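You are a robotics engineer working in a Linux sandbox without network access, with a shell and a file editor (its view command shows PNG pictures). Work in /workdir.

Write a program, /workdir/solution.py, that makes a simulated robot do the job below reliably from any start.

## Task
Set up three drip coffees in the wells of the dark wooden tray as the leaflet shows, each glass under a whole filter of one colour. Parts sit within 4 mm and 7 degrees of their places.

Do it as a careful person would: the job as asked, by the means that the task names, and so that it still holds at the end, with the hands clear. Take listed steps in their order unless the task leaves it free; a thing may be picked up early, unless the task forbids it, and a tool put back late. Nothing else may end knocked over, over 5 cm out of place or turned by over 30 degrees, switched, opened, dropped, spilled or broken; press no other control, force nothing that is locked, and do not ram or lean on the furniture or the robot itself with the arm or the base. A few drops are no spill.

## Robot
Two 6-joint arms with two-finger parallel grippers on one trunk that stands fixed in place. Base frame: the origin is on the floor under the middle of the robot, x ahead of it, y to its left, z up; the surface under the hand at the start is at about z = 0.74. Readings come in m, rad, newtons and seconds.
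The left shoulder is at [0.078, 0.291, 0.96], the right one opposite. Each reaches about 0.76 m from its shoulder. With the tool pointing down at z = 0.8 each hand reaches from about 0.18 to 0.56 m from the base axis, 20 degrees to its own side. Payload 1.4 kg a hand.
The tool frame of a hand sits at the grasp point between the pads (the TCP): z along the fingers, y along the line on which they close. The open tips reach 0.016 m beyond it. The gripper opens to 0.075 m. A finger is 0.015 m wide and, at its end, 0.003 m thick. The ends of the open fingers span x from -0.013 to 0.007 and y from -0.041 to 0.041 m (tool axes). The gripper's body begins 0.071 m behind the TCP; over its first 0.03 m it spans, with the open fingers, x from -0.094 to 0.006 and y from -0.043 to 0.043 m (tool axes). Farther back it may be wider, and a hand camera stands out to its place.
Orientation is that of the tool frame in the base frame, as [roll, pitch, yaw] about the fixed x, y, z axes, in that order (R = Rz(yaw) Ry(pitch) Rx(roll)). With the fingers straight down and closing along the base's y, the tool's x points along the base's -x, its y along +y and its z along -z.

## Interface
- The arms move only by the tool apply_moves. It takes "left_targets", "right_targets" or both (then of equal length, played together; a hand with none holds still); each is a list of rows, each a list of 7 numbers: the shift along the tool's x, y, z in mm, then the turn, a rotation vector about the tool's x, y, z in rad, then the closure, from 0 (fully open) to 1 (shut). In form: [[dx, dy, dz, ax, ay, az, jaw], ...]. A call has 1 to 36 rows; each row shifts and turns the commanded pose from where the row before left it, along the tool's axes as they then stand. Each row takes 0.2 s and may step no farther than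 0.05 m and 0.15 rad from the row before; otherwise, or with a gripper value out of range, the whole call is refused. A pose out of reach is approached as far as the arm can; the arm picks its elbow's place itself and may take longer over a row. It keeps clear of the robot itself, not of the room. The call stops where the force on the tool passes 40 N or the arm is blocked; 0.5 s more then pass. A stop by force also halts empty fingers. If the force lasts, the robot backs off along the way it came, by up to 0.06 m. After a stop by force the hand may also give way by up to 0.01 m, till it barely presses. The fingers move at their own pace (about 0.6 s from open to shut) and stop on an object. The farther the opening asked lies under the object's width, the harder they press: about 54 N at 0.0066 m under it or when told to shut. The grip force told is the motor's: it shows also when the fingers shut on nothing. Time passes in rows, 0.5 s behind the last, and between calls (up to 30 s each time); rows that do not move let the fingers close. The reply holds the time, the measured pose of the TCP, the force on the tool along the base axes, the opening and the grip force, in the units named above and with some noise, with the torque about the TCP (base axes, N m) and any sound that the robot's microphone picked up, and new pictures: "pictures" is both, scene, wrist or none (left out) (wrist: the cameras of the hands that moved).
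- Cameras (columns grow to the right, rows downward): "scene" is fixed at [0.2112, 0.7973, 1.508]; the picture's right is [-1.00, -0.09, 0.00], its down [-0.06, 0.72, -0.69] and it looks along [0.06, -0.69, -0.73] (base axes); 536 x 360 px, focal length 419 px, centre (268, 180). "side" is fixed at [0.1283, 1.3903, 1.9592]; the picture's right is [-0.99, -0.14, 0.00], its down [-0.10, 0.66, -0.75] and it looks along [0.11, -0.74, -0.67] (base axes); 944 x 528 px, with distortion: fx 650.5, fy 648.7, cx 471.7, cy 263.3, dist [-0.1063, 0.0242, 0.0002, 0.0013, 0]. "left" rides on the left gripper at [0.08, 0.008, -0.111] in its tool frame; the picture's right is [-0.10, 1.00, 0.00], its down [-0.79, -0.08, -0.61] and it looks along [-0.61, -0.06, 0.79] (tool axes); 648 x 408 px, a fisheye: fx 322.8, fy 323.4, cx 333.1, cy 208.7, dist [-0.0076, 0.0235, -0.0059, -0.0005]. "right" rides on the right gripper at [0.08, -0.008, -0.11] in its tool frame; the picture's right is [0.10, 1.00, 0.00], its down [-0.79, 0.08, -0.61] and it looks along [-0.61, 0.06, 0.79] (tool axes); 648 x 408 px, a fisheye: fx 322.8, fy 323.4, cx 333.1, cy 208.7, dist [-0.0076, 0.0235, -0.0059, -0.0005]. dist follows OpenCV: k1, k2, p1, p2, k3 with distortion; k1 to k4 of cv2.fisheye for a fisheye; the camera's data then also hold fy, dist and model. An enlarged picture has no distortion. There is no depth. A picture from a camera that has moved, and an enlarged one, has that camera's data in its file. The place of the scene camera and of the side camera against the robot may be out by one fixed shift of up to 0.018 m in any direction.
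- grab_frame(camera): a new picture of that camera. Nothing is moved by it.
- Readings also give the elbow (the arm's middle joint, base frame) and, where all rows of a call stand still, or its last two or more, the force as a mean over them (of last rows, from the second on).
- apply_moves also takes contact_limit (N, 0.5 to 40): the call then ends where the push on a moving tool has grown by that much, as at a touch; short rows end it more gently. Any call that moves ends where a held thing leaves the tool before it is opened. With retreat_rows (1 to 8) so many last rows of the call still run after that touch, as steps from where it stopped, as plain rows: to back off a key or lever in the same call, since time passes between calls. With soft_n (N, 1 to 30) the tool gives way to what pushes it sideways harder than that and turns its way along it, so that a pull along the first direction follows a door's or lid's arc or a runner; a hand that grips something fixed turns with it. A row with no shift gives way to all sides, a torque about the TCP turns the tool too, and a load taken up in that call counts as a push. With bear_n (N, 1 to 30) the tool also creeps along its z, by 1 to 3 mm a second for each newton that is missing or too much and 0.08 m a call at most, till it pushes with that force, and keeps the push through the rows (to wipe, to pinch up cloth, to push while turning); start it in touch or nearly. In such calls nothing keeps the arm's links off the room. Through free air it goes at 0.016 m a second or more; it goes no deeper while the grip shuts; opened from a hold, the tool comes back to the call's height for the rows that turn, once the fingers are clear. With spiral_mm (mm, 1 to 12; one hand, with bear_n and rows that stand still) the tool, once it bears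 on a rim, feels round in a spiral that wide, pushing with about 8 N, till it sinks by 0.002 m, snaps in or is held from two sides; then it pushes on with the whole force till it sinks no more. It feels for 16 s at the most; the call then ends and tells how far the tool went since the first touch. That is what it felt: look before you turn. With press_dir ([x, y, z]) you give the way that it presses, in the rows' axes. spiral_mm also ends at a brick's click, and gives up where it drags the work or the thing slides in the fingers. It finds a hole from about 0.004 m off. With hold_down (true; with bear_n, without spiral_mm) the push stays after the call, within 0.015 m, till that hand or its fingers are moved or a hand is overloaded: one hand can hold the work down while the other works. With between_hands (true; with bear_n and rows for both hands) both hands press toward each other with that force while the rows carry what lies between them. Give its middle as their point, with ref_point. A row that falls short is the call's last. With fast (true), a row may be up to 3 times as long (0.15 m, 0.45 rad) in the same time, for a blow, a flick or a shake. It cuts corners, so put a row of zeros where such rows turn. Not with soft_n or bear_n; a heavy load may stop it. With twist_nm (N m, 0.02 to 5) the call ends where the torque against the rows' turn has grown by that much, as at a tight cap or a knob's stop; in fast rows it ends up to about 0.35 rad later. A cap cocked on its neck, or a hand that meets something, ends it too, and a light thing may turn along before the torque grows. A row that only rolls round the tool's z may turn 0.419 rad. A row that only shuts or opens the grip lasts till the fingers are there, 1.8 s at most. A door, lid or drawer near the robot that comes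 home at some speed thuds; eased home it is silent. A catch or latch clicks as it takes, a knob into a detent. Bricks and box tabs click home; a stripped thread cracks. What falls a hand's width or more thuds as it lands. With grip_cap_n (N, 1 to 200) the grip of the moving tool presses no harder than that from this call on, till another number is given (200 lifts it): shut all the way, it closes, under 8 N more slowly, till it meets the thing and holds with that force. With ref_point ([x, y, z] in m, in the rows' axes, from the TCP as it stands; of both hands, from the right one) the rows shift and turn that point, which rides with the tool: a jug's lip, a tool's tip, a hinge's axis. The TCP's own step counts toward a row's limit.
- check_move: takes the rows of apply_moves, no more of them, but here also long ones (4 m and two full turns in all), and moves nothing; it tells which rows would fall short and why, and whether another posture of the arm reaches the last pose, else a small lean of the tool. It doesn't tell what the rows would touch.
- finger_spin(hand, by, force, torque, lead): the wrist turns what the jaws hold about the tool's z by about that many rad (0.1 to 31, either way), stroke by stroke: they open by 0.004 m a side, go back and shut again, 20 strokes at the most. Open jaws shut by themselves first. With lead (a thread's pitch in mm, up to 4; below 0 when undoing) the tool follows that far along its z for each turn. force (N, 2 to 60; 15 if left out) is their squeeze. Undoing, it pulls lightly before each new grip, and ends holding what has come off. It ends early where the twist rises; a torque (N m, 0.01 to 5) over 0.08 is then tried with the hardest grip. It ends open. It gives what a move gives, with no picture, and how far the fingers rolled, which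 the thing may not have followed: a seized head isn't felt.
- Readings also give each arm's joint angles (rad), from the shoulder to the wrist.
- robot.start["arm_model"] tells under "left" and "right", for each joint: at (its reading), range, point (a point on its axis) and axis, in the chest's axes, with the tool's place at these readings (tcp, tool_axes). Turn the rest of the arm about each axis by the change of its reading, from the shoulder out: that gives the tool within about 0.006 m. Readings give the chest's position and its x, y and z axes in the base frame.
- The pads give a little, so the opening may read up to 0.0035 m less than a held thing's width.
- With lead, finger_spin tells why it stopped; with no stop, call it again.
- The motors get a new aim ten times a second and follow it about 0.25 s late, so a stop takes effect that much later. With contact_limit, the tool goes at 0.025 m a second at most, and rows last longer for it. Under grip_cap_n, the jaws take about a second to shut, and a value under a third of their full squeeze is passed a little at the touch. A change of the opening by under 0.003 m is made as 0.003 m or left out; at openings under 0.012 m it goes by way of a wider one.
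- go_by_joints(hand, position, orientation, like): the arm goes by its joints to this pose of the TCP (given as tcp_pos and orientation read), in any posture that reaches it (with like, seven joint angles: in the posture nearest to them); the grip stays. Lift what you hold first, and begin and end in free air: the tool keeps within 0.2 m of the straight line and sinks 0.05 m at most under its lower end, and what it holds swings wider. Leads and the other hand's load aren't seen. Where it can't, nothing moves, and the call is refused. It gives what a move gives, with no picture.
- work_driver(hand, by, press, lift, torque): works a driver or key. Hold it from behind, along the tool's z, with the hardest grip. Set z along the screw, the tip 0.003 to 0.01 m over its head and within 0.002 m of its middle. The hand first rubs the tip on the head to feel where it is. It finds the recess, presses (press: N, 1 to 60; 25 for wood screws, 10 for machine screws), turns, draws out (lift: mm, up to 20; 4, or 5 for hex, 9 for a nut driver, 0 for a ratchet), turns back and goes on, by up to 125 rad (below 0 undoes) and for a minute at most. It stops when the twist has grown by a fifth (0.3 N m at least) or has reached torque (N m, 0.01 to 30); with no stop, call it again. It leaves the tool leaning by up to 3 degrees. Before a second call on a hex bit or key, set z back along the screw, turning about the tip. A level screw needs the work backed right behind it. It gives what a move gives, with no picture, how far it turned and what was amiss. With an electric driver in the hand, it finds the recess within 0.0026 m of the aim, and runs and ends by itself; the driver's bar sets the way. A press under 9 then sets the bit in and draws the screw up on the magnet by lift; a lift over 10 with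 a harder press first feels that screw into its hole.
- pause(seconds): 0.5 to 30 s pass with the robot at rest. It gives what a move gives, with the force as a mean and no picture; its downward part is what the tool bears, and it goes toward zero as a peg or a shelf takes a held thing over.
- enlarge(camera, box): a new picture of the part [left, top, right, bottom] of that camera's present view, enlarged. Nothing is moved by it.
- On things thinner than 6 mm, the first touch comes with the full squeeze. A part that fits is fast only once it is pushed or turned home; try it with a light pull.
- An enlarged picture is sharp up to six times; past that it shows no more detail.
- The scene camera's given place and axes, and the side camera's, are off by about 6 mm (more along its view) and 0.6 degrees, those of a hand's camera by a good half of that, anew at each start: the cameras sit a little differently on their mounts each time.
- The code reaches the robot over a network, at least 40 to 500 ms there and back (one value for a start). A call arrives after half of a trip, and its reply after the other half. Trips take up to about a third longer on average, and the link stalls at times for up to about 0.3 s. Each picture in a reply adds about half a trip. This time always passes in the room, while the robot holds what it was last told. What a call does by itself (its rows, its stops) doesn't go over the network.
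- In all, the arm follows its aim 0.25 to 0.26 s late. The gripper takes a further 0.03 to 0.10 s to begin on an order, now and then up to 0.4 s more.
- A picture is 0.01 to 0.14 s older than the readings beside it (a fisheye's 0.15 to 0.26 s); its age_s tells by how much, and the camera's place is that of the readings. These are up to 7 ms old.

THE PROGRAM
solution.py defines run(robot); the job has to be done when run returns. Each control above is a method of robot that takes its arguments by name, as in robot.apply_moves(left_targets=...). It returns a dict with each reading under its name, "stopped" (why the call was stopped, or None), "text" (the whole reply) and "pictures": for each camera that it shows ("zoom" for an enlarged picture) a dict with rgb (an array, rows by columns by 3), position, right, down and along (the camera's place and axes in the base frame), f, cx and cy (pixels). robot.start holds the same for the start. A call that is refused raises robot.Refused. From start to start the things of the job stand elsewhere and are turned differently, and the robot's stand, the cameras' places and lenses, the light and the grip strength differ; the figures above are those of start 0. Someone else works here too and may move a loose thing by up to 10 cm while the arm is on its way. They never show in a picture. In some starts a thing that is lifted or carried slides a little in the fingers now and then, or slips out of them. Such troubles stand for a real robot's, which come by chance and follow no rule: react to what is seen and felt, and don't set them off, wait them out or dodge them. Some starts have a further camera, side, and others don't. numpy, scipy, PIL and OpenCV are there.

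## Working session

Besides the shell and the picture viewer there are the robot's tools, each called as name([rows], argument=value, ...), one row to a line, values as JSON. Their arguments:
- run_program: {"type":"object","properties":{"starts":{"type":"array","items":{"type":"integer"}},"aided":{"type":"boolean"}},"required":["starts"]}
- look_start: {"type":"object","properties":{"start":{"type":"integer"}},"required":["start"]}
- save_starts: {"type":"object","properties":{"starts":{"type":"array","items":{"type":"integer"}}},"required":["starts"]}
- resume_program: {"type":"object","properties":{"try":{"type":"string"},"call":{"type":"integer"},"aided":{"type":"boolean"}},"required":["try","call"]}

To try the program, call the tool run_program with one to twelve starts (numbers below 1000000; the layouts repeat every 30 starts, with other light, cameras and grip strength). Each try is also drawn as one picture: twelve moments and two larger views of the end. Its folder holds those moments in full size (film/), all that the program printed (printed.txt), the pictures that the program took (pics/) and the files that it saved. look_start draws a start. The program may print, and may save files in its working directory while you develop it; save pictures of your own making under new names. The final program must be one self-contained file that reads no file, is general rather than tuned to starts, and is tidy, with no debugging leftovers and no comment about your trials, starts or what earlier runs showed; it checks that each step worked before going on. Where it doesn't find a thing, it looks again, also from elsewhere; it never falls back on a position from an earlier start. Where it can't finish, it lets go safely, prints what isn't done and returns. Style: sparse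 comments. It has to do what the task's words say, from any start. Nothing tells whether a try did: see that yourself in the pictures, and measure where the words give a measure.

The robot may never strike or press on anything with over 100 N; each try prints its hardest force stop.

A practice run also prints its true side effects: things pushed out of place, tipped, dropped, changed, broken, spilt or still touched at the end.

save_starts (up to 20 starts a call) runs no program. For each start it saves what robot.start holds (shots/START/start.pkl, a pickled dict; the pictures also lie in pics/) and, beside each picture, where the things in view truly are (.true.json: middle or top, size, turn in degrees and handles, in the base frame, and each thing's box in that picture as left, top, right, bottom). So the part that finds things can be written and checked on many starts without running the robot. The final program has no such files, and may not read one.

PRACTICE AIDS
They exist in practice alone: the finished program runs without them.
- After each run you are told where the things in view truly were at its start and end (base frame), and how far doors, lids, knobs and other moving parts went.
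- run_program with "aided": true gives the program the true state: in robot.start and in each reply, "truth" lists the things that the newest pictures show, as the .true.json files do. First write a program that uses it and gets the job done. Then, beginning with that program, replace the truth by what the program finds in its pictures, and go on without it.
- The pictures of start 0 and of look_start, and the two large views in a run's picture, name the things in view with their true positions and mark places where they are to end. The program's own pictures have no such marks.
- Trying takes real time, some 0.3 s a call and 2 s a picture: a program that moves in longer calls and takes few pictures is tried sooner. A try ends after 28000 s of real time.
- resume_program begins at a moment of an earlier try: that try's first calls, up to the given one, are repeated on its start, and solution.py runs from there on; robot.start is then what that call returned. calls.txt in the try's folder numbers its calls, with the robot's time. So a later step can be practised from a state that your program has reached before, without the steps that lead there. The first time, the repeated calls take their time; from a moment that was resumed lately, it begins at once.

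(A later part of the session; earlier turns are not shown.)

```bash
cd /workdir && ls && wc -l src/*.py dev/*.py && cat build.sh && cat src/a_head.py src/b_shapes.py
```

```text
build.sh
dev
pics
runs
shots
solution.py
src
start0
tools.py
v
    82 src/a_head.py
   136 src/b_shapes.py
   171 src/c_vision.py
   224 src/d_arm.py
   208 src/e_world.py
   200 src/f_plan.py
   286 src/g_job.py
    14 dev/ba0.py
    24 dev/ba1.py
    75 dev/ba2.py
    30 dev/ba3.py
    23 dev/bird.py
    53 dev/cal1.py
    16 dev/cal2.py
    34 dev/cal3.py
    12 dev/close.py
    18 dev/col.py
    21 dev/crops.py
     8 dev/desc.py
    42 dev/feat.py
    19 dev/feat2.py
    27 dev/fin0.py
    26 dev/fin1.py
    68 dev/harness.py
    79 dev/kin0.py
    20 dev/lib.py
    13 dev/moved.py
     9 dev/nud.py
     5 dev/rows.py
    13 dev/show.py
     6 dev/stair.py
    19 dev/t_det.py
    28 dev/t_plan.py
    87 dev/vis0.py
    47 dev/x_desc.py
    21 dev/x_reach.py
    24 dev/x_stair.py
  2188 total
#!/bin/sh
cd /workdir; cat src/*.py > solution.py
[ "$1" = dev ] && cat dev/harness.py >> solution.py
python3 -c "import ast;ast.parse(open('solution.py').read())" && wc -l solution.py
"""Sets up three drip coffees: glasses into the tray's wells, then plates, chambers, presses and lids."""
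from dataclasses import dataclass

import cv2
import numpy as np
from scipy.linalg import block_diag
from scipy.ndimage import maximum_filter
from scipy.spatial import ConvexHull
from scipy.spatial.transform import Rotation

MM = 0.001
UP = np.array([0.0, 0.0, 1.0])
TABLE = 0.74
KINDS = ("glass", "plate", "chamber", "press", "lid")
COLOURS = ("red", "gold", "blue")  # as in the leaflet, from the robot's left to its right


def unit(v):
    v = np.asarray(v, float)
    return v / np.maximum(np.linalg.norm(v, axis=-1, keepdims=True), 1e-12)


def rot(v):
    return Rotation.from_rotvec(v).as_matrix()


def rotvec(R):
    return Rotation.from_matrix(R).as_rotvec()


def skew(v):
    return np.cross(np.eye(3), v)


def spread(*sigmas):
    return np.diag(np.square(np.hstack(sigmas)))


def flat(v):
    return np.linalg.norm(np.asarray(v)[..., :2], axis=-1)


def lean(axis):
    return np.arctan2(flat(axis), axis[2])


def tool_rot(heading, tilt):
    """Fingers down and leaning toward the heading; they close along a level line."""
    c, s, ct, st = np.broadcast_arrays(np.cos(heading), np.sin(heading), np.cos(tilt), np.sin(tilt))
    rows = [[-ct * c, -s, st * c], [-ct * s, c, st * s], [-st, 0 * s, -ct]]
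    return np.stack([np.stack(row, -1) for row in rows], -2)


@dataclass
class Pose:
    p: np.ndarray
    R: np.ndarray

    def __matmul__(self, other):
        return Pose(self.p + self.R @ other.p, self.R @ other.R)

    def __sub__(self, other):
        return np.r_[self.p - other.p, rotvec(self.R @ other.R.T)]

    def inv(self):
        return Pose(-self.R.T @ self.p, self.R.T)

    def moved(self, step):
        return Pose(self.p + step[:3], rot(step[3:]) @ self.R)

    def raised(self, height):
        return Pose(self.p + UP * height, self.R)

    def out(self, points):
        return self.p + points @ self.R.T

    def into(self, points):
        return (points - self.p) @ self.R


def upright(p, yaw=0.0):
    return Pose(np.array(p, float), rot(UP * yaw))


# ---------------------------------------------------------------- shapes

def ring(radius, z, count):
    a = np.linspace(0, 2 * np.pi, count, endpoint=False)
    return np.c_[radius * np.cos(a), radius * np.sin(a), z + 0 * a], np.c_[-np.sin(a), np.cos(a), 0 * a]


def line(a, b, step=2.5 * MM):
    count = int(np.linalg.norm(b - a) / step) + 1
    return a + np.outer((np.arange(count) + 0.5) / count, b - a), np.tile(unit(b - a), (count, 1))


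def join(pieces):
    return tuple(np.vstack(column) for column in zip(*pieces))


def behind_turned(profile, points, eye):
    """Which points a body of revolution hides from the eye."""
    length = np.linalg.norm(eye - points, axis=1, keepdims=True)
    ray = (eye - points) / length
    r0, z0 = profile[:-1].T
    dr, dz = np.diff(profile, axis=0).T
    dz = np.where(np.abs(dz) < 1e-5, 1e-5, dz)
    at, rate = r0 + dr / dz * (points[:, 2:] - z0), dr / dz * ray[:, 2:]
    a = (ray[:, :2] ** 2).sum(1, keepdims=True) - rate ** 2
    b = (points[:, :2] * ray[:, :2]).sum(1, keepdims=True) - at * rate
    disc = b * b - a * ((points[:, :2] ** 2).sum(1, keepdims=True) - at ** 2)
    hit = False
    for sign in (1, -1):
        t = (sign * np.sqrt(np.maximum(disc, 0)) - b) / a
        u = (points[:, 2:] + t * ray[:, 2:] - z0) / dz
        hit = hit | ((disc > 0) & (t > 0.25 * MM) & (t < length) & (u >= 0) & (u <= 1)).any(1)
    return hit


class Round:
    """A turned part, in mm as (radius, height): its section, and the edges that show in a picture."""

    def __init__(self, body, rings, near=(), far=(), sides=(), hull=None):
        self.body, self.hull = np.array(body) * MM, np.array(hull or body) * MM
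        self.rings, self.sides = np.array([*rings, *near, *far]) * MM, np.array(sides) * MM
        self.halves = [0] * len(rings) + [1] * len(near) + [-1] * len(far)
        self.radius, self.height = self.hull.max(0)

    def edges(self, eye):
        pieces = []
        for (r, z), half in zip(self.rings, self.halves):
            points, along = ring(r, z, max(16, int(r * 2400)))
            kept = half * (points[:, :2] * unit(eye - points)[:, :2]).sum(1) >= abs(half) * 0.1 * r
            pieces.append((points[kept], along[kept]))
        for r0, z0, r1, z1 in self.sides:
            cosine = (r0 + (r1 - r0) / (z1 - z0) * (eye[2] - z0)) / max(flat(eye), 1e-6)
            for sign in (1, -1) if abs(cosine) < 0.95 else ():
                a = np.arctan2(eye[1], eye[0]) + sign * np.arccos(cosine)
                out = np.array([np.cos(a), np.sin(a), 0])
                pieces.append(line(out * r0 + UP * z0, out * r1 + UP * z1))
        points, along = join(pieces)
        shown = ~behind_turned(self.body, points, eye)
        return points[shown], along[shown]

    def hides(self, points, eye):
        return behind_turned(self.hull, points, eye)


class Tray:
    half = np.array([180, 55]) * MM
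    height, floor, pitch, well, corner = np.array([18, 12, 115, 27.3, 12]) * MM
    radius = 0.19

    def edges(self, eye):
        circle, along = ring(1.0, 0.0, 64)
        top = UP * self.height
        pieces = [(circle * self.well + top + [k * self.pitch, 0, 0], along) for k in (-1, 0, 1)]
        (a, b), c = self.half, self.corner
        for sign in (1, -1):
            pieces.append(line(top + [c - a, sign * b, 0], top + [a - c, sign * b, 0], 5 * MM))
            pieces.append(line(top + [sign * a, c - b, 0], top + [sign * a, b - c, 0]))
        return join(pieces)

    def hides(self, points, eye):
        at = points + (eye - points) * ((self.height - points[:, 2:]) / (eye[2] - points[:, 2:]))
        in_well = np.hypot((at[:, 0] + self.pitch / 2) % self.pitch - self.pitch / 2, at[:, 1]) < self.well
        return (points[:, 2] < self.height) & (np.abs(at[:, :2]) < self.half).all(1) & ~in_well


class Fingers:
    """Both fingers in the tool frame; y is counted outward from the pad."""
    outer = np.array([(6.5, 0.6, 16), (6.5, 2.0, 16), (6.65, 2.9, 15), (6.8, 7.6, -11.6), (7.0, 22.25, -47)]) * MM
    inner = np.array([(6.0, 0.15, 16), (-4.15, 0.05, 15.75), (-16.75, 0.05, 2), (-45.45, 1.95, -30)]) * MM

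    def __init__(self, opening):
        self.gap = np.array([0, opening / 2, 0])

    def edges(self, eye):
        pieces = []
        for side in (1, -1):
            faces_eye = self.gap[1] - side * eye[1] > 8 * MM
            for path in (self.outer, self.inner) if faces_eye else (self.outer,):
                path = (path + self.gap) * [1, side, 1]
                pieces += [line(a, b, 0.8 * MM) for a, b in zip(path, path[1:])]
        return join(pieces)

    def hides(self, points, eye):
        ray, margin = points - eye, 1.2 * MM
        t = (self.outer[0, 0] - eye[0]) / ray[:, 0]
        _, y, z = (eye + ray * t[:, None]).T
        out, crosses = np.abs(y) - self.gap[1], (t > 0) & (t < 1)
        thick = np.interp(z, np.array([-55, -11.6, 16]) * MM, np.array([26, 7.6, 2.9]) * MM)
        hit = crosses & ((z < -58 * MM) | (z < 16 * MM + margin) & (out > -margin) & (out < thick + margin))
        for side in (1, -1):
            t = (side * (self.gap[1] - margin) - eye[1]) / (ray[:, 1] + 1e-9)
            x, _, z = (eye + ray * t[:, None]).T
            hit |= (t > 0) & (t < 1) & (z < 16 * MM + margin) & (x < 7 * MM) & (x > 0.87 * z - 20 * MM)
        return hit


SHAPES = {
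    "glass": Round(body=[(0, 9), (24, 9), (24.6, 20), (0, 20)], hull=[(0, 0), (26, 0), (30.8, 78), (0, 78)],
                   rings=[(30.3, 76.9), (28.35, 76.9)], near=[(24.6, 9.3), (26, 2.5)], far=[(24.3, 20.4)],
                   sides=[(26.3, 6, 30.1, 75)]),
    "plate": Round(body=[(0, 0), (25.5, 0), (25.5, 6), (40.7, 6), (41, 8.1), (39.5, 8.1), (39.5, 7.5), (31.8, 7.5),
                         (31.8, 15.4), (30.2, 15.4), (29.8, 7.6), (24.9, 7.6), (24.5, 1.5), (0, 1.5)],
                   rings=[(41, 8.1)], near=[(31.85, 15.4)], far=[(30.2, 15.45), (24.9, 7.65)]),
    "chamber": Round(body=[(0, 0), (26, 0), (27.5, 2), (27.5, 53.5), (29.5, 53.5), (29.5, 56), (26.5, 56),
                           (26.5, 22), (0, 22)],
                     rings=[(26.5, 56), (29.5, 56), (27.5, 2)], sides=[(27.52, 5, 27.52, 52)]),
    "press": Round(body=[(0, 0), (24, 0.7), (24.55, 3.5), (23.3, 3.5), (23.3, 1.5), (2.8, 1.5), (2.8, 19), (5.7, 21),
                         (5.55, 32.5), (0, 32.5)],
                   rings=[(24.55, 3.5), (24, 0.7), (5.55, 32.5)], sides=[(5.75, 22, 5.75, 31), (2.85, 5, 2.85, 18)]),
    "lid": Round(body=[(0, 0), (25, 0), (25, 6.2), (30.85, 6.2), (31.1, 7.1), (5, 11.5), (5, 15), (7.2, 16.7),
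                       (6.95, 27.4), (0, 27.4)],
                 rings=[(31.1, 7.1), (30.85, 6.2), (6.95, 27.4), (7.2, 16.7)], sides=[(7.25, 18, 7.25, 26)]),
    "tray": Tray(),
}
```

```bash
cd /workdir && cat src/c_vision.py src/d_arm.py
```

```text
# ---------------------------------------------------------------- pictures

TONES = np.array([[0.2, 0.2, 0.2], [1.2, -1.2, 0.0], [0.0, -1.0, 1.0]], np.float32)


def sample(image, uv):
    uv = uv.astype(np.float32)
    return cv2.remap(image, uv[..., 0], uv[..., 1], cv2.INTER_LINEAR, borderMode=cv2.BORDER_REPLICATE)


def camera_of(picture):
    u, _, v = np.linalg.svd(np.array([picture["right"], picture["down"], picture["along"]]).T)
    return Pose(np.array(picture["position"], float), u @ v)


@dataclass
class Fit:
    """A pose that matches the picture; `grasp` @ (true - pose) is noise of unit size."""
    pose: Pose
    grasp: np.ndarray
    quality: float
    share: float


class View:
    """An undistorted picture, its camera, and what stands in the way as (shape, pose)."""

    def __init__(self, picture, camera, blockers=()):
        self.camera, self.blockers = camera, list(blockers)
        self.f, self.centre = picture["f"], np.array([picture["cx"], picture["cy"]]) - 0.5
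        self.rgb = cv2.GaussianBlur(picture["rgb"].astype(np.float32), (0, 0), 0.8)
        self.size = np.array(self.rgb.shape[1::-1])
        self.tones = self.rgb @ TONES.T
        self.light = cv2.GaussianBlur(self.rgb.mean(2), (0, 0), 2) + 20

    def pixels(self, points):
        q = self.camera.into(points)
        return self.centre + self.f * q[..., :2] / np.maximum(q[..., 2:], 1e-3)

    def framed(self, points, margin=5):
        uv = self.pixels(points)
        return (uv > margin).all(-1) & (uv < self.size - 1 - margin).all(-1)

    def shows(self, points):
        shown = self.framed(points)
        for shape, pose in self.blockers:
            if shown.any():
                shown[shown] = ~shape.hides(pose.into(points[shown]), pose.into(self.camera.p))
        return shown

    def outline(self, shape, pose):
        """The edge points in view, their normals, how they move with the pose, and their share of all."""
        local, along = shape.edges(pose.into(self.camera.p))
        points = pose.out(local)
        shown = self.shows(points)
        points, along = points[shown], along[shown] @ pose.R.T
        uv = self.pixels(points)
        normal = unit(self.pixels(points + along * 1e-4) - uv)[:, ::-1] * [1, -1]
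        q = self.camera.into(points)
        shift = (np.c_[normal, -(normal * q[:, :2]).sum(1) / q[:, 2]] * self.f / q[:, 2:]) @ self.camera.R.T
        return uv, normal, np.c_[shift, np.cross(points - pose.p, shift)], shown.mean()

    def steps(self, uv, normal, reach):
        """Place and strength of the colour steps along each normal, on a half-pixel grid."""
        s = np.arange(-reach - 1, reach + 1.25, 0.5)
        at = uv[:, None] + s[:, None] * normal[:, None]
        side = normal[:, None, ::-1] * [1.5, -1.5]
        tones = sum(sample(self.tones, at + k * side) for k in (-1, 0, 1)) / 3
        slope = np.linalg.norm(tones[:, 2:] - tones[:, :-2], axis=2)
        a, b, c = slope[:, :-2], slope[:, 1:-1], slope[:, 2:]
        peak = (b >= a) & (b > c)
        contrast = (b / sample(self.light, at[:, 2:-2])) ** 2
        place = s[2:-2] + peak * 0.25 * (a - c) / np.minimum(a - 2 * b + c, -1e-6)
        return place, peak * contrast / (contrast + 0.035 ** 2)

    def nearest_steps(self, uv, normal, sigma):
        place, strength = self.steps(uv, normal, np.ceil(2.5 * sigma))
        weight = strength * np.exp(-0.5 * (place / sigma) ** 2)
        best = np.arange(len(uv)), weight.argmax(1)
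        return place[best], weight[best]

    def search(self, uv, normal, motion, prior, off):
        """The change of pose, within the prior, that lays most of the outline on colour steps."""
        rng = np.random.default_rng(len(uv))
        reach = int(np.clip(3 * np.sqrt(((motion @ prior) * motion).sum(1).max()), 6, 45))
        strength = self.steps(uv, normal, reach)[1].astype(np.float32)
        stiff = np.linalg.inv(prior)
        tries = np.vstack([np.zeros(6), rng.normal(size=(2000, 6)) @ np.linalg.cholesky(prior).T * 1.3 - off])
        for sigma in np.geomspace(max(reach / 6, 1.5), 0.7, 6):
            near = np.minimum(cv2.GaussianBlur(strength, (0, 1), 2 * sigma) * 5 * sigma, 1.0)
            near = np.pad(near - 0.6 * cv2.blur(near, (int(16 * sigma) | 1, 1)), ((0, 0), (1, 1)))
            cell = np.clip(2 * (tries @ motion.T + reach) + 1.5, 0, near.shape[1] - 1).astype(int)
            strain = (((tries + off) @ stiff) * (tries + off)).sum(1)
            best = tries[np.argsort(0.004 * strain - near[np.arange(len(uv)), cell].mean(1))[:24]]
            scatter = np.linalg.cholesky(np.linalg.inv(motion.T @ motion * 4 / (len(uv) * sigma ** 2) + 4 * stiff))
            tries = np.vstack([best, np.repeat(best, 40, 0) + rng.normal(size=(960, 6)) @ scatter.T])
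        return best[0]

    def fit(self, shape, guess, prior):
        pose = guess
        for sigma in (None, None, 1.2, 1.0, 1.0):
            uv, normal, motion, share = self.outline(shape, pose)
            if len(uv) < 20:
                return None
            if sigma is None:
                pose = pose.moved(self.search(uv, normal, motion, prior, pose - guess))
                continue
            gap, weight = self.nearest_steps(uv, normal, sigma)
            info, stiff = motion.T @ (motion * weight[:, None]), np.linalg.inv(prior)
            loose = 0.05 * stiff
            pose = pose.moved(np.linalg.solve(info + loose, motion.T @ (weight * gap) - loose @ (pose - guess)))
        values, vectors = np.linalg.eigh(info)
        return Fit(pose, (vectors * np.sqrt(np.maximum(values, 0))).T, weight.mean(), share)

    def colour(self, pose, radius, z):
        points = pose.out(ring(radius, z, 32)[0])
        points = points[self.shows(points)]
        return np.median(sample(self.rgb, self.pixels(points)[None])[0], 0) if len(points) > 7 else None

    def circles(self, level, cell=2 * MM):
        """Level circles as (centre, radius), as they would lie at this height; the clearest first."""
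        x, y = np.meshgrid(np.arange(0.08, 0.92, cell), np.arange(-0.72, 0.72, cell), indexing="ij")
        ground = np.dstack([x, y, level + 0 * x])
        seen = self.framed(ground) & (np.linalg.norm(ground - self.camera.p, axis=2) < self.f / 500)
        if seen.sum() < 1000:
            return []
        left, top, width, height = cv2.boundingRect(seen.astype(np.uint8))
        ground, seen = ground[top:top + height, left:left + width], seen[top:top + height, left:left + width]
        uv = self.pixels(ground)
        tones, light = sample(self.tones, uv), sample(self.light, uv)
        gx, gy = (cv2.Scharr(tones, -1, *d) / (32 * light[..., None]) for d in ((1, 0), (0, 1)))
        scale = seen / ((gx * gx + gy * gy).sum(2) + 0.025 ** 2)
        fields = [(f.sum(2) * scale).astype(np.float32) for f in (gx * gx - gy * gy, 2 * gx * gy)]
        radii, scores = np.geomspace(0.021, 0.05, 22), []
        for radius in radii / cell:
            v, u = np.mgrid[-27:28, -27:28]
            band = np.exp(-0.5 * ((np.hypot(u, v) - radius) / 0.6) ** 2)
            turn = band / band.sum() * np.exp(2j * np.arctan2(v, u))
            scores.append(sum(cv2.filter2D(f, -1, k, borderType=cv2.BORDER_CONSTANT)
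                              for f, k in zip(fields, (turn.real, turn.imag))))
        scores = np.array(scores)
        peaks = np.argwhere((scores > 0.2) & (scores == maximum_filter(scores, (5, 7, 7))))
        peaks = sorted(map(tuple, peaks), key=lambda peak: -scores[peak])[:24]
        return [(ground[i, j], radii[k]) for k, i, j in peaks]


def tint(rgb):
    red, green, blue = rgb / max(rgb.max(), 1)
    if blue - red > 0.2:
        return "blue"
    if red - blue < 0.22:
        return "pale"
    return "gold" if green - blue > 0.4 * (red - blue) else "red"


def colour_of(view, kind, pose):
    """The colour of a part of this kind at this pose, or None if the picture there is unlike it."""
    radius, z = np.array({"glass": (14, 20.5), "plate": (36, 8), "chamber": (28, 56), "press": (17, 2),
                          "lid": (21, 9)}[kind]) * MM
    rgb = view.colour(pose, radius, z)
    if rgb is None:
        return None
    if kind == "glass":
        return "clear" if rgb.min() > max(110, 0.68 * rgb.max()) and rgb[0] >= rgb[2] else None
    if kind == "chamber":
        inside = view.colour(pose, 0.6 * radius, z)
        if inside is None or inside.sum() > 0.6 * rgb.sum():
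            return None
    return tint(rgb) if tint(rgb) in COLOURS else None


# ---------------------------------------------------------------- arms

class Belief:
    """One Kalman state for the errors of both arms and the places of all things."""

    def __init__(self):
        self.x, self.P = np.zeros(0), np.zeros((0, 0))

    def add(self, sigmas):
        index = len(self.x) + np.arange(len(sigmas))
        self.x, self.P = np.r_[self.x, np.zeros(len(sigmas))], block_diag(self.P, spread(sigmas))
        return index

    def forget(self, index, mean, sigmas, keep=0.0):
        self.x[index] = keep * self.x[index] + (1 - keep) * np.asarray(mean)
        self.P[index] *= keep
        self.P[:, index] *= keep
        self.P[index, index] += (1 - keep ** 2) * np.square(sigmas)

    def slope(self, function, index, x):
        value, H = function(x), np.zeros((6, len(x)))
        for i in index:
            H[:, i] = (function(x + 1e-6 * (np.arange(len(x)) == i)) - value) / 1e-6
        return value, H

    def update(self, misfit, index, weights, noise, limit):
        """Drives weights @ misfit(x) toward zero, unless that is too unlikely."""
        x = self.x
        for _ in range(2):
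            value, H = self.slope(misfit, index, x)
            value, H = weights @ (value + H @ (self.x - x)), weights @ H
            S = H @ self.P @ H.T + noise
            gain = np.linalg.solve(S, H @ self.P).T
            x = self.x - gain @ value
        if value @ np.linalg.solve(S, value) > limit:
            return False
        P = self.P - gain @ S @ gain.T
        self.x, self.P = x, (P + P.T) / 2
        return True


class Chain:
    """An arm as six angles: swing, shoulder, elbow, wrist pitch, wrist yaw and roll."""

    def __init__(self, model, chest):
        points, axes = np.array(model["point"]) + chest, unit(model["axis"])
        tool = Pose(np.array(model["tcp"]) + chest, np.array(model["tool_axes"]).T)
        self.base = np.r_[points[0, :2], points[1, 2]]
        plane = np.array([np.cross(axes[1], UP), UP])
        wrist = points[6] + axes[6] * ((points[5] - points[6]) @ axes[6])
        self.offset = plane[0] @ (points[1] - self.base)
        self.links = np.linalg.norm(np.diff([points[1], points[3], points[4], wrist], axis=0) @ plane.T, axis=1)
        self.wrist = tool.into(wrist)
        sign = np.sign([axes[0, 2], 1, 1, 1, axes[5] @ np.cross(tool.R[:, 2], axes[1]), axes[6] @ tool.R[:, 2]])
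        room = (np.array(model["range"]) - np.array(model["at"])[:, None])[[0, 1, 3, 4, 5, 6]]
        self.low, self.high = np.sort(self.angles(tool)[:, None] + room * sign[:, None]).T

    def solve(self, p, R):
        """The angles for many poses at once, and the reach left over."""
        w = p + R @ self.wrist - self.base
        swing = np.arctan2(w[..., 1], w[..., 0])
        out = np.stack([np.cos(swing), np.sin(swing), 0 * swing], -1)
        across, y, z = np.cross(UP, out), R[..., 1], R[..., 2]
        pitch = np.arctan2((z * out).sum(-1), z[..., 2]) % (2 * np.pi)
        yaw = np.arcsin(np.clip((z * across).sum(-1), -1, 1))
        side = unit(np.cross(across, z))
        roll = np.arctan2(-(y * side).sum(-1), (y * np.cross(z, side)).sum(-1))
        a, b, c = self.links
        r, h = (w * out).sum(-1) - self.offset - c * np.sin(pitch), w[..., 2] - c * np.cos(pitch)
        elbow = np.arccos(np.clip((r * r + h * h - a * a - b * b) / (2 * a * b), -1, 1))
        shoulder = np.arctan2(r, h) - np.arctan2(b * np.sin(elbow), a + b * np.cos(elbow))
        return np.stack([swing, shoulder, elbow, pitch - shoulder - elbow, yaw, roll], -1), a + b - np.hypot(r, h)

    def angles(self, pose):
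        return self.solve(pose.p, pose.R)[0]

    def pose(self, angles):
        pitch = np.cumsum(angles[1:4])
        out = np.array([np.cos(angles[0]), np.sin(angles[0]), 0])
        wrist = self.base + out * (self.offset + np.sin(pitch) @ self.links) + UP * (np.cos(pitch) @ self.links)
        R = Rotation.from_euler("ZYX", [angles[0], pitch[2], -angles[4]]).as_matrix() @ rot(angles[5] * UP)
        return Pose(wrist - R @ self.wrist, R)

    def swing(self, p):
        return np.arctan2(p[1] - self.base[1], p[0] - self.base[0])


class Trouble(Exception):
    pass


@dataclass
class Shot:
    arm: object
    picture: dict
    angles: np.ndarray
    opening: float


class Arm:
    """Moves in true poses: the belief holds how far the joints, the tool and the base are from their readings."""
    STEADY = np.repeat([0.04, 0.003, 0.02, 0.004], [6, 3, 3, 3])
    PASSING = np.repeat([0.0012, 0.005], 3)
    FRICTION = np.radians([0.3, 0.8, 0.5, 0.55, 0.55, 0.45])
    WIDEST = 0.075

    def __init__(self, robot, name, belief):
        self.robot, self.name, self.belief = robot, name, belief
        self.side = 1 if name == "left" else -1
        self.chain = Chain(robot.start["arm_model"][name], np.array(robot.start["chest position"]))
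        self.index = belief.add(np.r_[self.STEADY, self.PASSING])
        self.take(robot.start)
        self.aim, self.seen_at = self.chain.pose(self.angles), self.angles
        self.jaw, self.load, self.grip = 0.0, None, None
        self.adrift, self.parked = True, False
        self.lens = robot.start["pictures"][name]
        self.mount = self.aim.inv() @ camera_of(self.lens)

    def take(self, reply):
        R = Rotation.from_euler("xyz", reply[self.name + "_orientation"]).as_matrix()
        self.angles = self.chain.angles(Pose(np.array(reply[self.name + "_tcp_pos"]), R))
        self.opening, self.joints = reply[self.name + "_opening"], list(reply[self.name + "_joint angles"])

    def tool_at(self, angles, x):
        e = x[self.index]
        tool = self.chain.pose(angles + e[:6]) @ Pose(e[6:9], rot(e[9:12]))
        return tool.moved(e[15:] + np.r_[e[12:15], 0, 0, 0])

    def solve(self, p, R):
        e = self.belief.x[self.index]
        R = rot(-e[18:]) @ R @ rot(-e[9:12])
        angles, spare = self.chain.solve(p - e[12:15] - e[15:18] - R @ e[6:9], R)
        return angles - e[:6], spare

    def angles_for(self, tool):
        return self.solve(tool.p, tool.R)[0]

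    @property
    def tool(self):
        return self.tool_at(self.angles, self.belief.x)

    def arrive(self, angles):
        keep = np.exp(-0.01 - np.linalg.norm(angles - self.seen_at))
        self.belief.forget(self.index[15:], 0, self.PASSING, keep)
        self.seen_at = angles

    def send(self, aims, step=0.03, **options):
        """Runs through these commanded angles; tells why the arm stopped early, if it did."""
        rows, aim = [], self.aim
        low, high = self.chain.low + 0.01, self.chain.high - 0.01
        for goal in (self.chain.pose(np.clip(angles, low, high)) for angles in aims):
            change = goal - aim
            count = int(max(np.linalg.norm(change[:3]) / step, np.linalg.norm(change[3:]) / 0.13)) + 1
            for left in range(count, 0, -1):
                shift, turn = (goal - aim).reshape(2, 3) @ aim.R / left
                shift, turn = np.round(shift / MM, 1), np.round(turn, 3)  # as finely as the robot takes them
                aim = aim @ Pose(shift * MM, rot(turn))
                rows.append(([*map(float, np.r_[shift, turn]), self.jaw], aim))
        for first in range(0, len(rows), 36):
            targets, reached = zip(*rows[first:first + 36])
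            reply = self.robot.apply_moves(**{self.name + "_targets": list(targets)}, **options)
            self.take(reply)
            self.aim, self.parked = reached[-1], False
            if reply["stopped"]:
                self.aim, self.adrift = self.chain.pose(self.angles), True
                raise Trouble(f"the {self.name} arm stopped: {reply['stopped']}")

    def follow(self, tools, step=0.03):
        """Passes through these poses, each joint led by its friction."""
        path = np.array([self.angles] + [self.angles_for(tool) for tool in tools])
        self.send(path[1:] + 0.6 * self.FRICTION * np.clip(np.diff(path, axis=0) / 0.004, -1, 1), step)

    def straight(self, tool, step=0.015):
        start = self.tool
        change = tool - start
        count = int(max(np.linalg.norm(change[:3]) / (0.8 * step), np.linalg.norm(change[3:]) / 0.1)) + 1
        self.follow([start.moved(change * (k + 1) / count) for k in range(count)], step)

    def nudge(self, tool):
        """One step of feedback toward a pose close by."""
        error, lag = self.angles_for(tool) - self.angles, self.chain.angles(self.aim) - self.angles
        turning = (np.abs(error) > 0.003) & (lag * np.sign(error) < 0.2 * self.FRICTION)
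        lag = np.where(turning, 0.2 * self.FRICTION * np.sign(error), lag)
        self.send([self.angles + np.clip(lag, -2 * self.FRICTION, 2 * self.FRICTION) + 0.85 * error], 0.005)

    def anchor(self):
        """Makes the commanded pose known again, in free air."""
        aim = self.chain.pose(self.angles)
        try:
            self.take(self.robot.go_by_joints(hand=self.name, position=aim.p.tolist(), like=self.joints,
                                              orientation=Rotation.from_matrix(aim.R).as_euler("xyz").tolist()))
            self.aim, self.adrift = aim, False
        except self.robot.Refused:
            pass

    def open_to(self, width, **options):
        self.jaw = float(np.clip(1 - width / self.WIDEST, 0, 1))
        self.take(self.robot.apply_moves(**{self.name + "_targets": [[0] * 6 + [self.jaw]] * 3}, **options))

    def shoot(self, around=None):
        """An undistorted picture of these points of the tool frame, or a wide one."""
        box = np.array([-210, -200, 210, 40])
        if around is not None:
            q = self.mount.into(around)
            uv = self.lens["f"] * unit(q[:, :2]) * np.arctan2(flat(q), q[:, 2])[:, None]
            box = np.clip(np.r_[uv.min(0), uv.max(0)], [-220, -200, -160, -160], [160, 60, 220, 110])
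        box = np.maximum(box + [self.lens["cx"], self.lens["cy"]] * 2, 0)
        self.take(self.robot.pause(seconds=0.5))
        reply = self.robot.enlarge(camera=self.name, box=[int(edge) for edge in box])
        return Shot(self, reply["pictures"]["zoom"], self.angles, self.opening)

    def calibrate(self):
        """Finds where the camera truly sits from the outline of the fingers."""
        shot = self.shoot(np.array([[7, -55, -10], [7, 55, -10], [7, 0, -50], [20, 0, 30]]) * MM)
        lever = np.eye(6)
        lever[:3, 3:] = skew(self.mount.p)
        prior = lever @ spread([0.004] * 3, [0.005] * 3) @ lever.T
        fit = View(shot.picture, self.mount).fit(Fingers(shot.opening), upright([0, 0, 0]), prior)
        if fit is None or fit.quality < 0.7:
            return False
        self.mount = fit.pose.inv() @ self.mount
        return True
```

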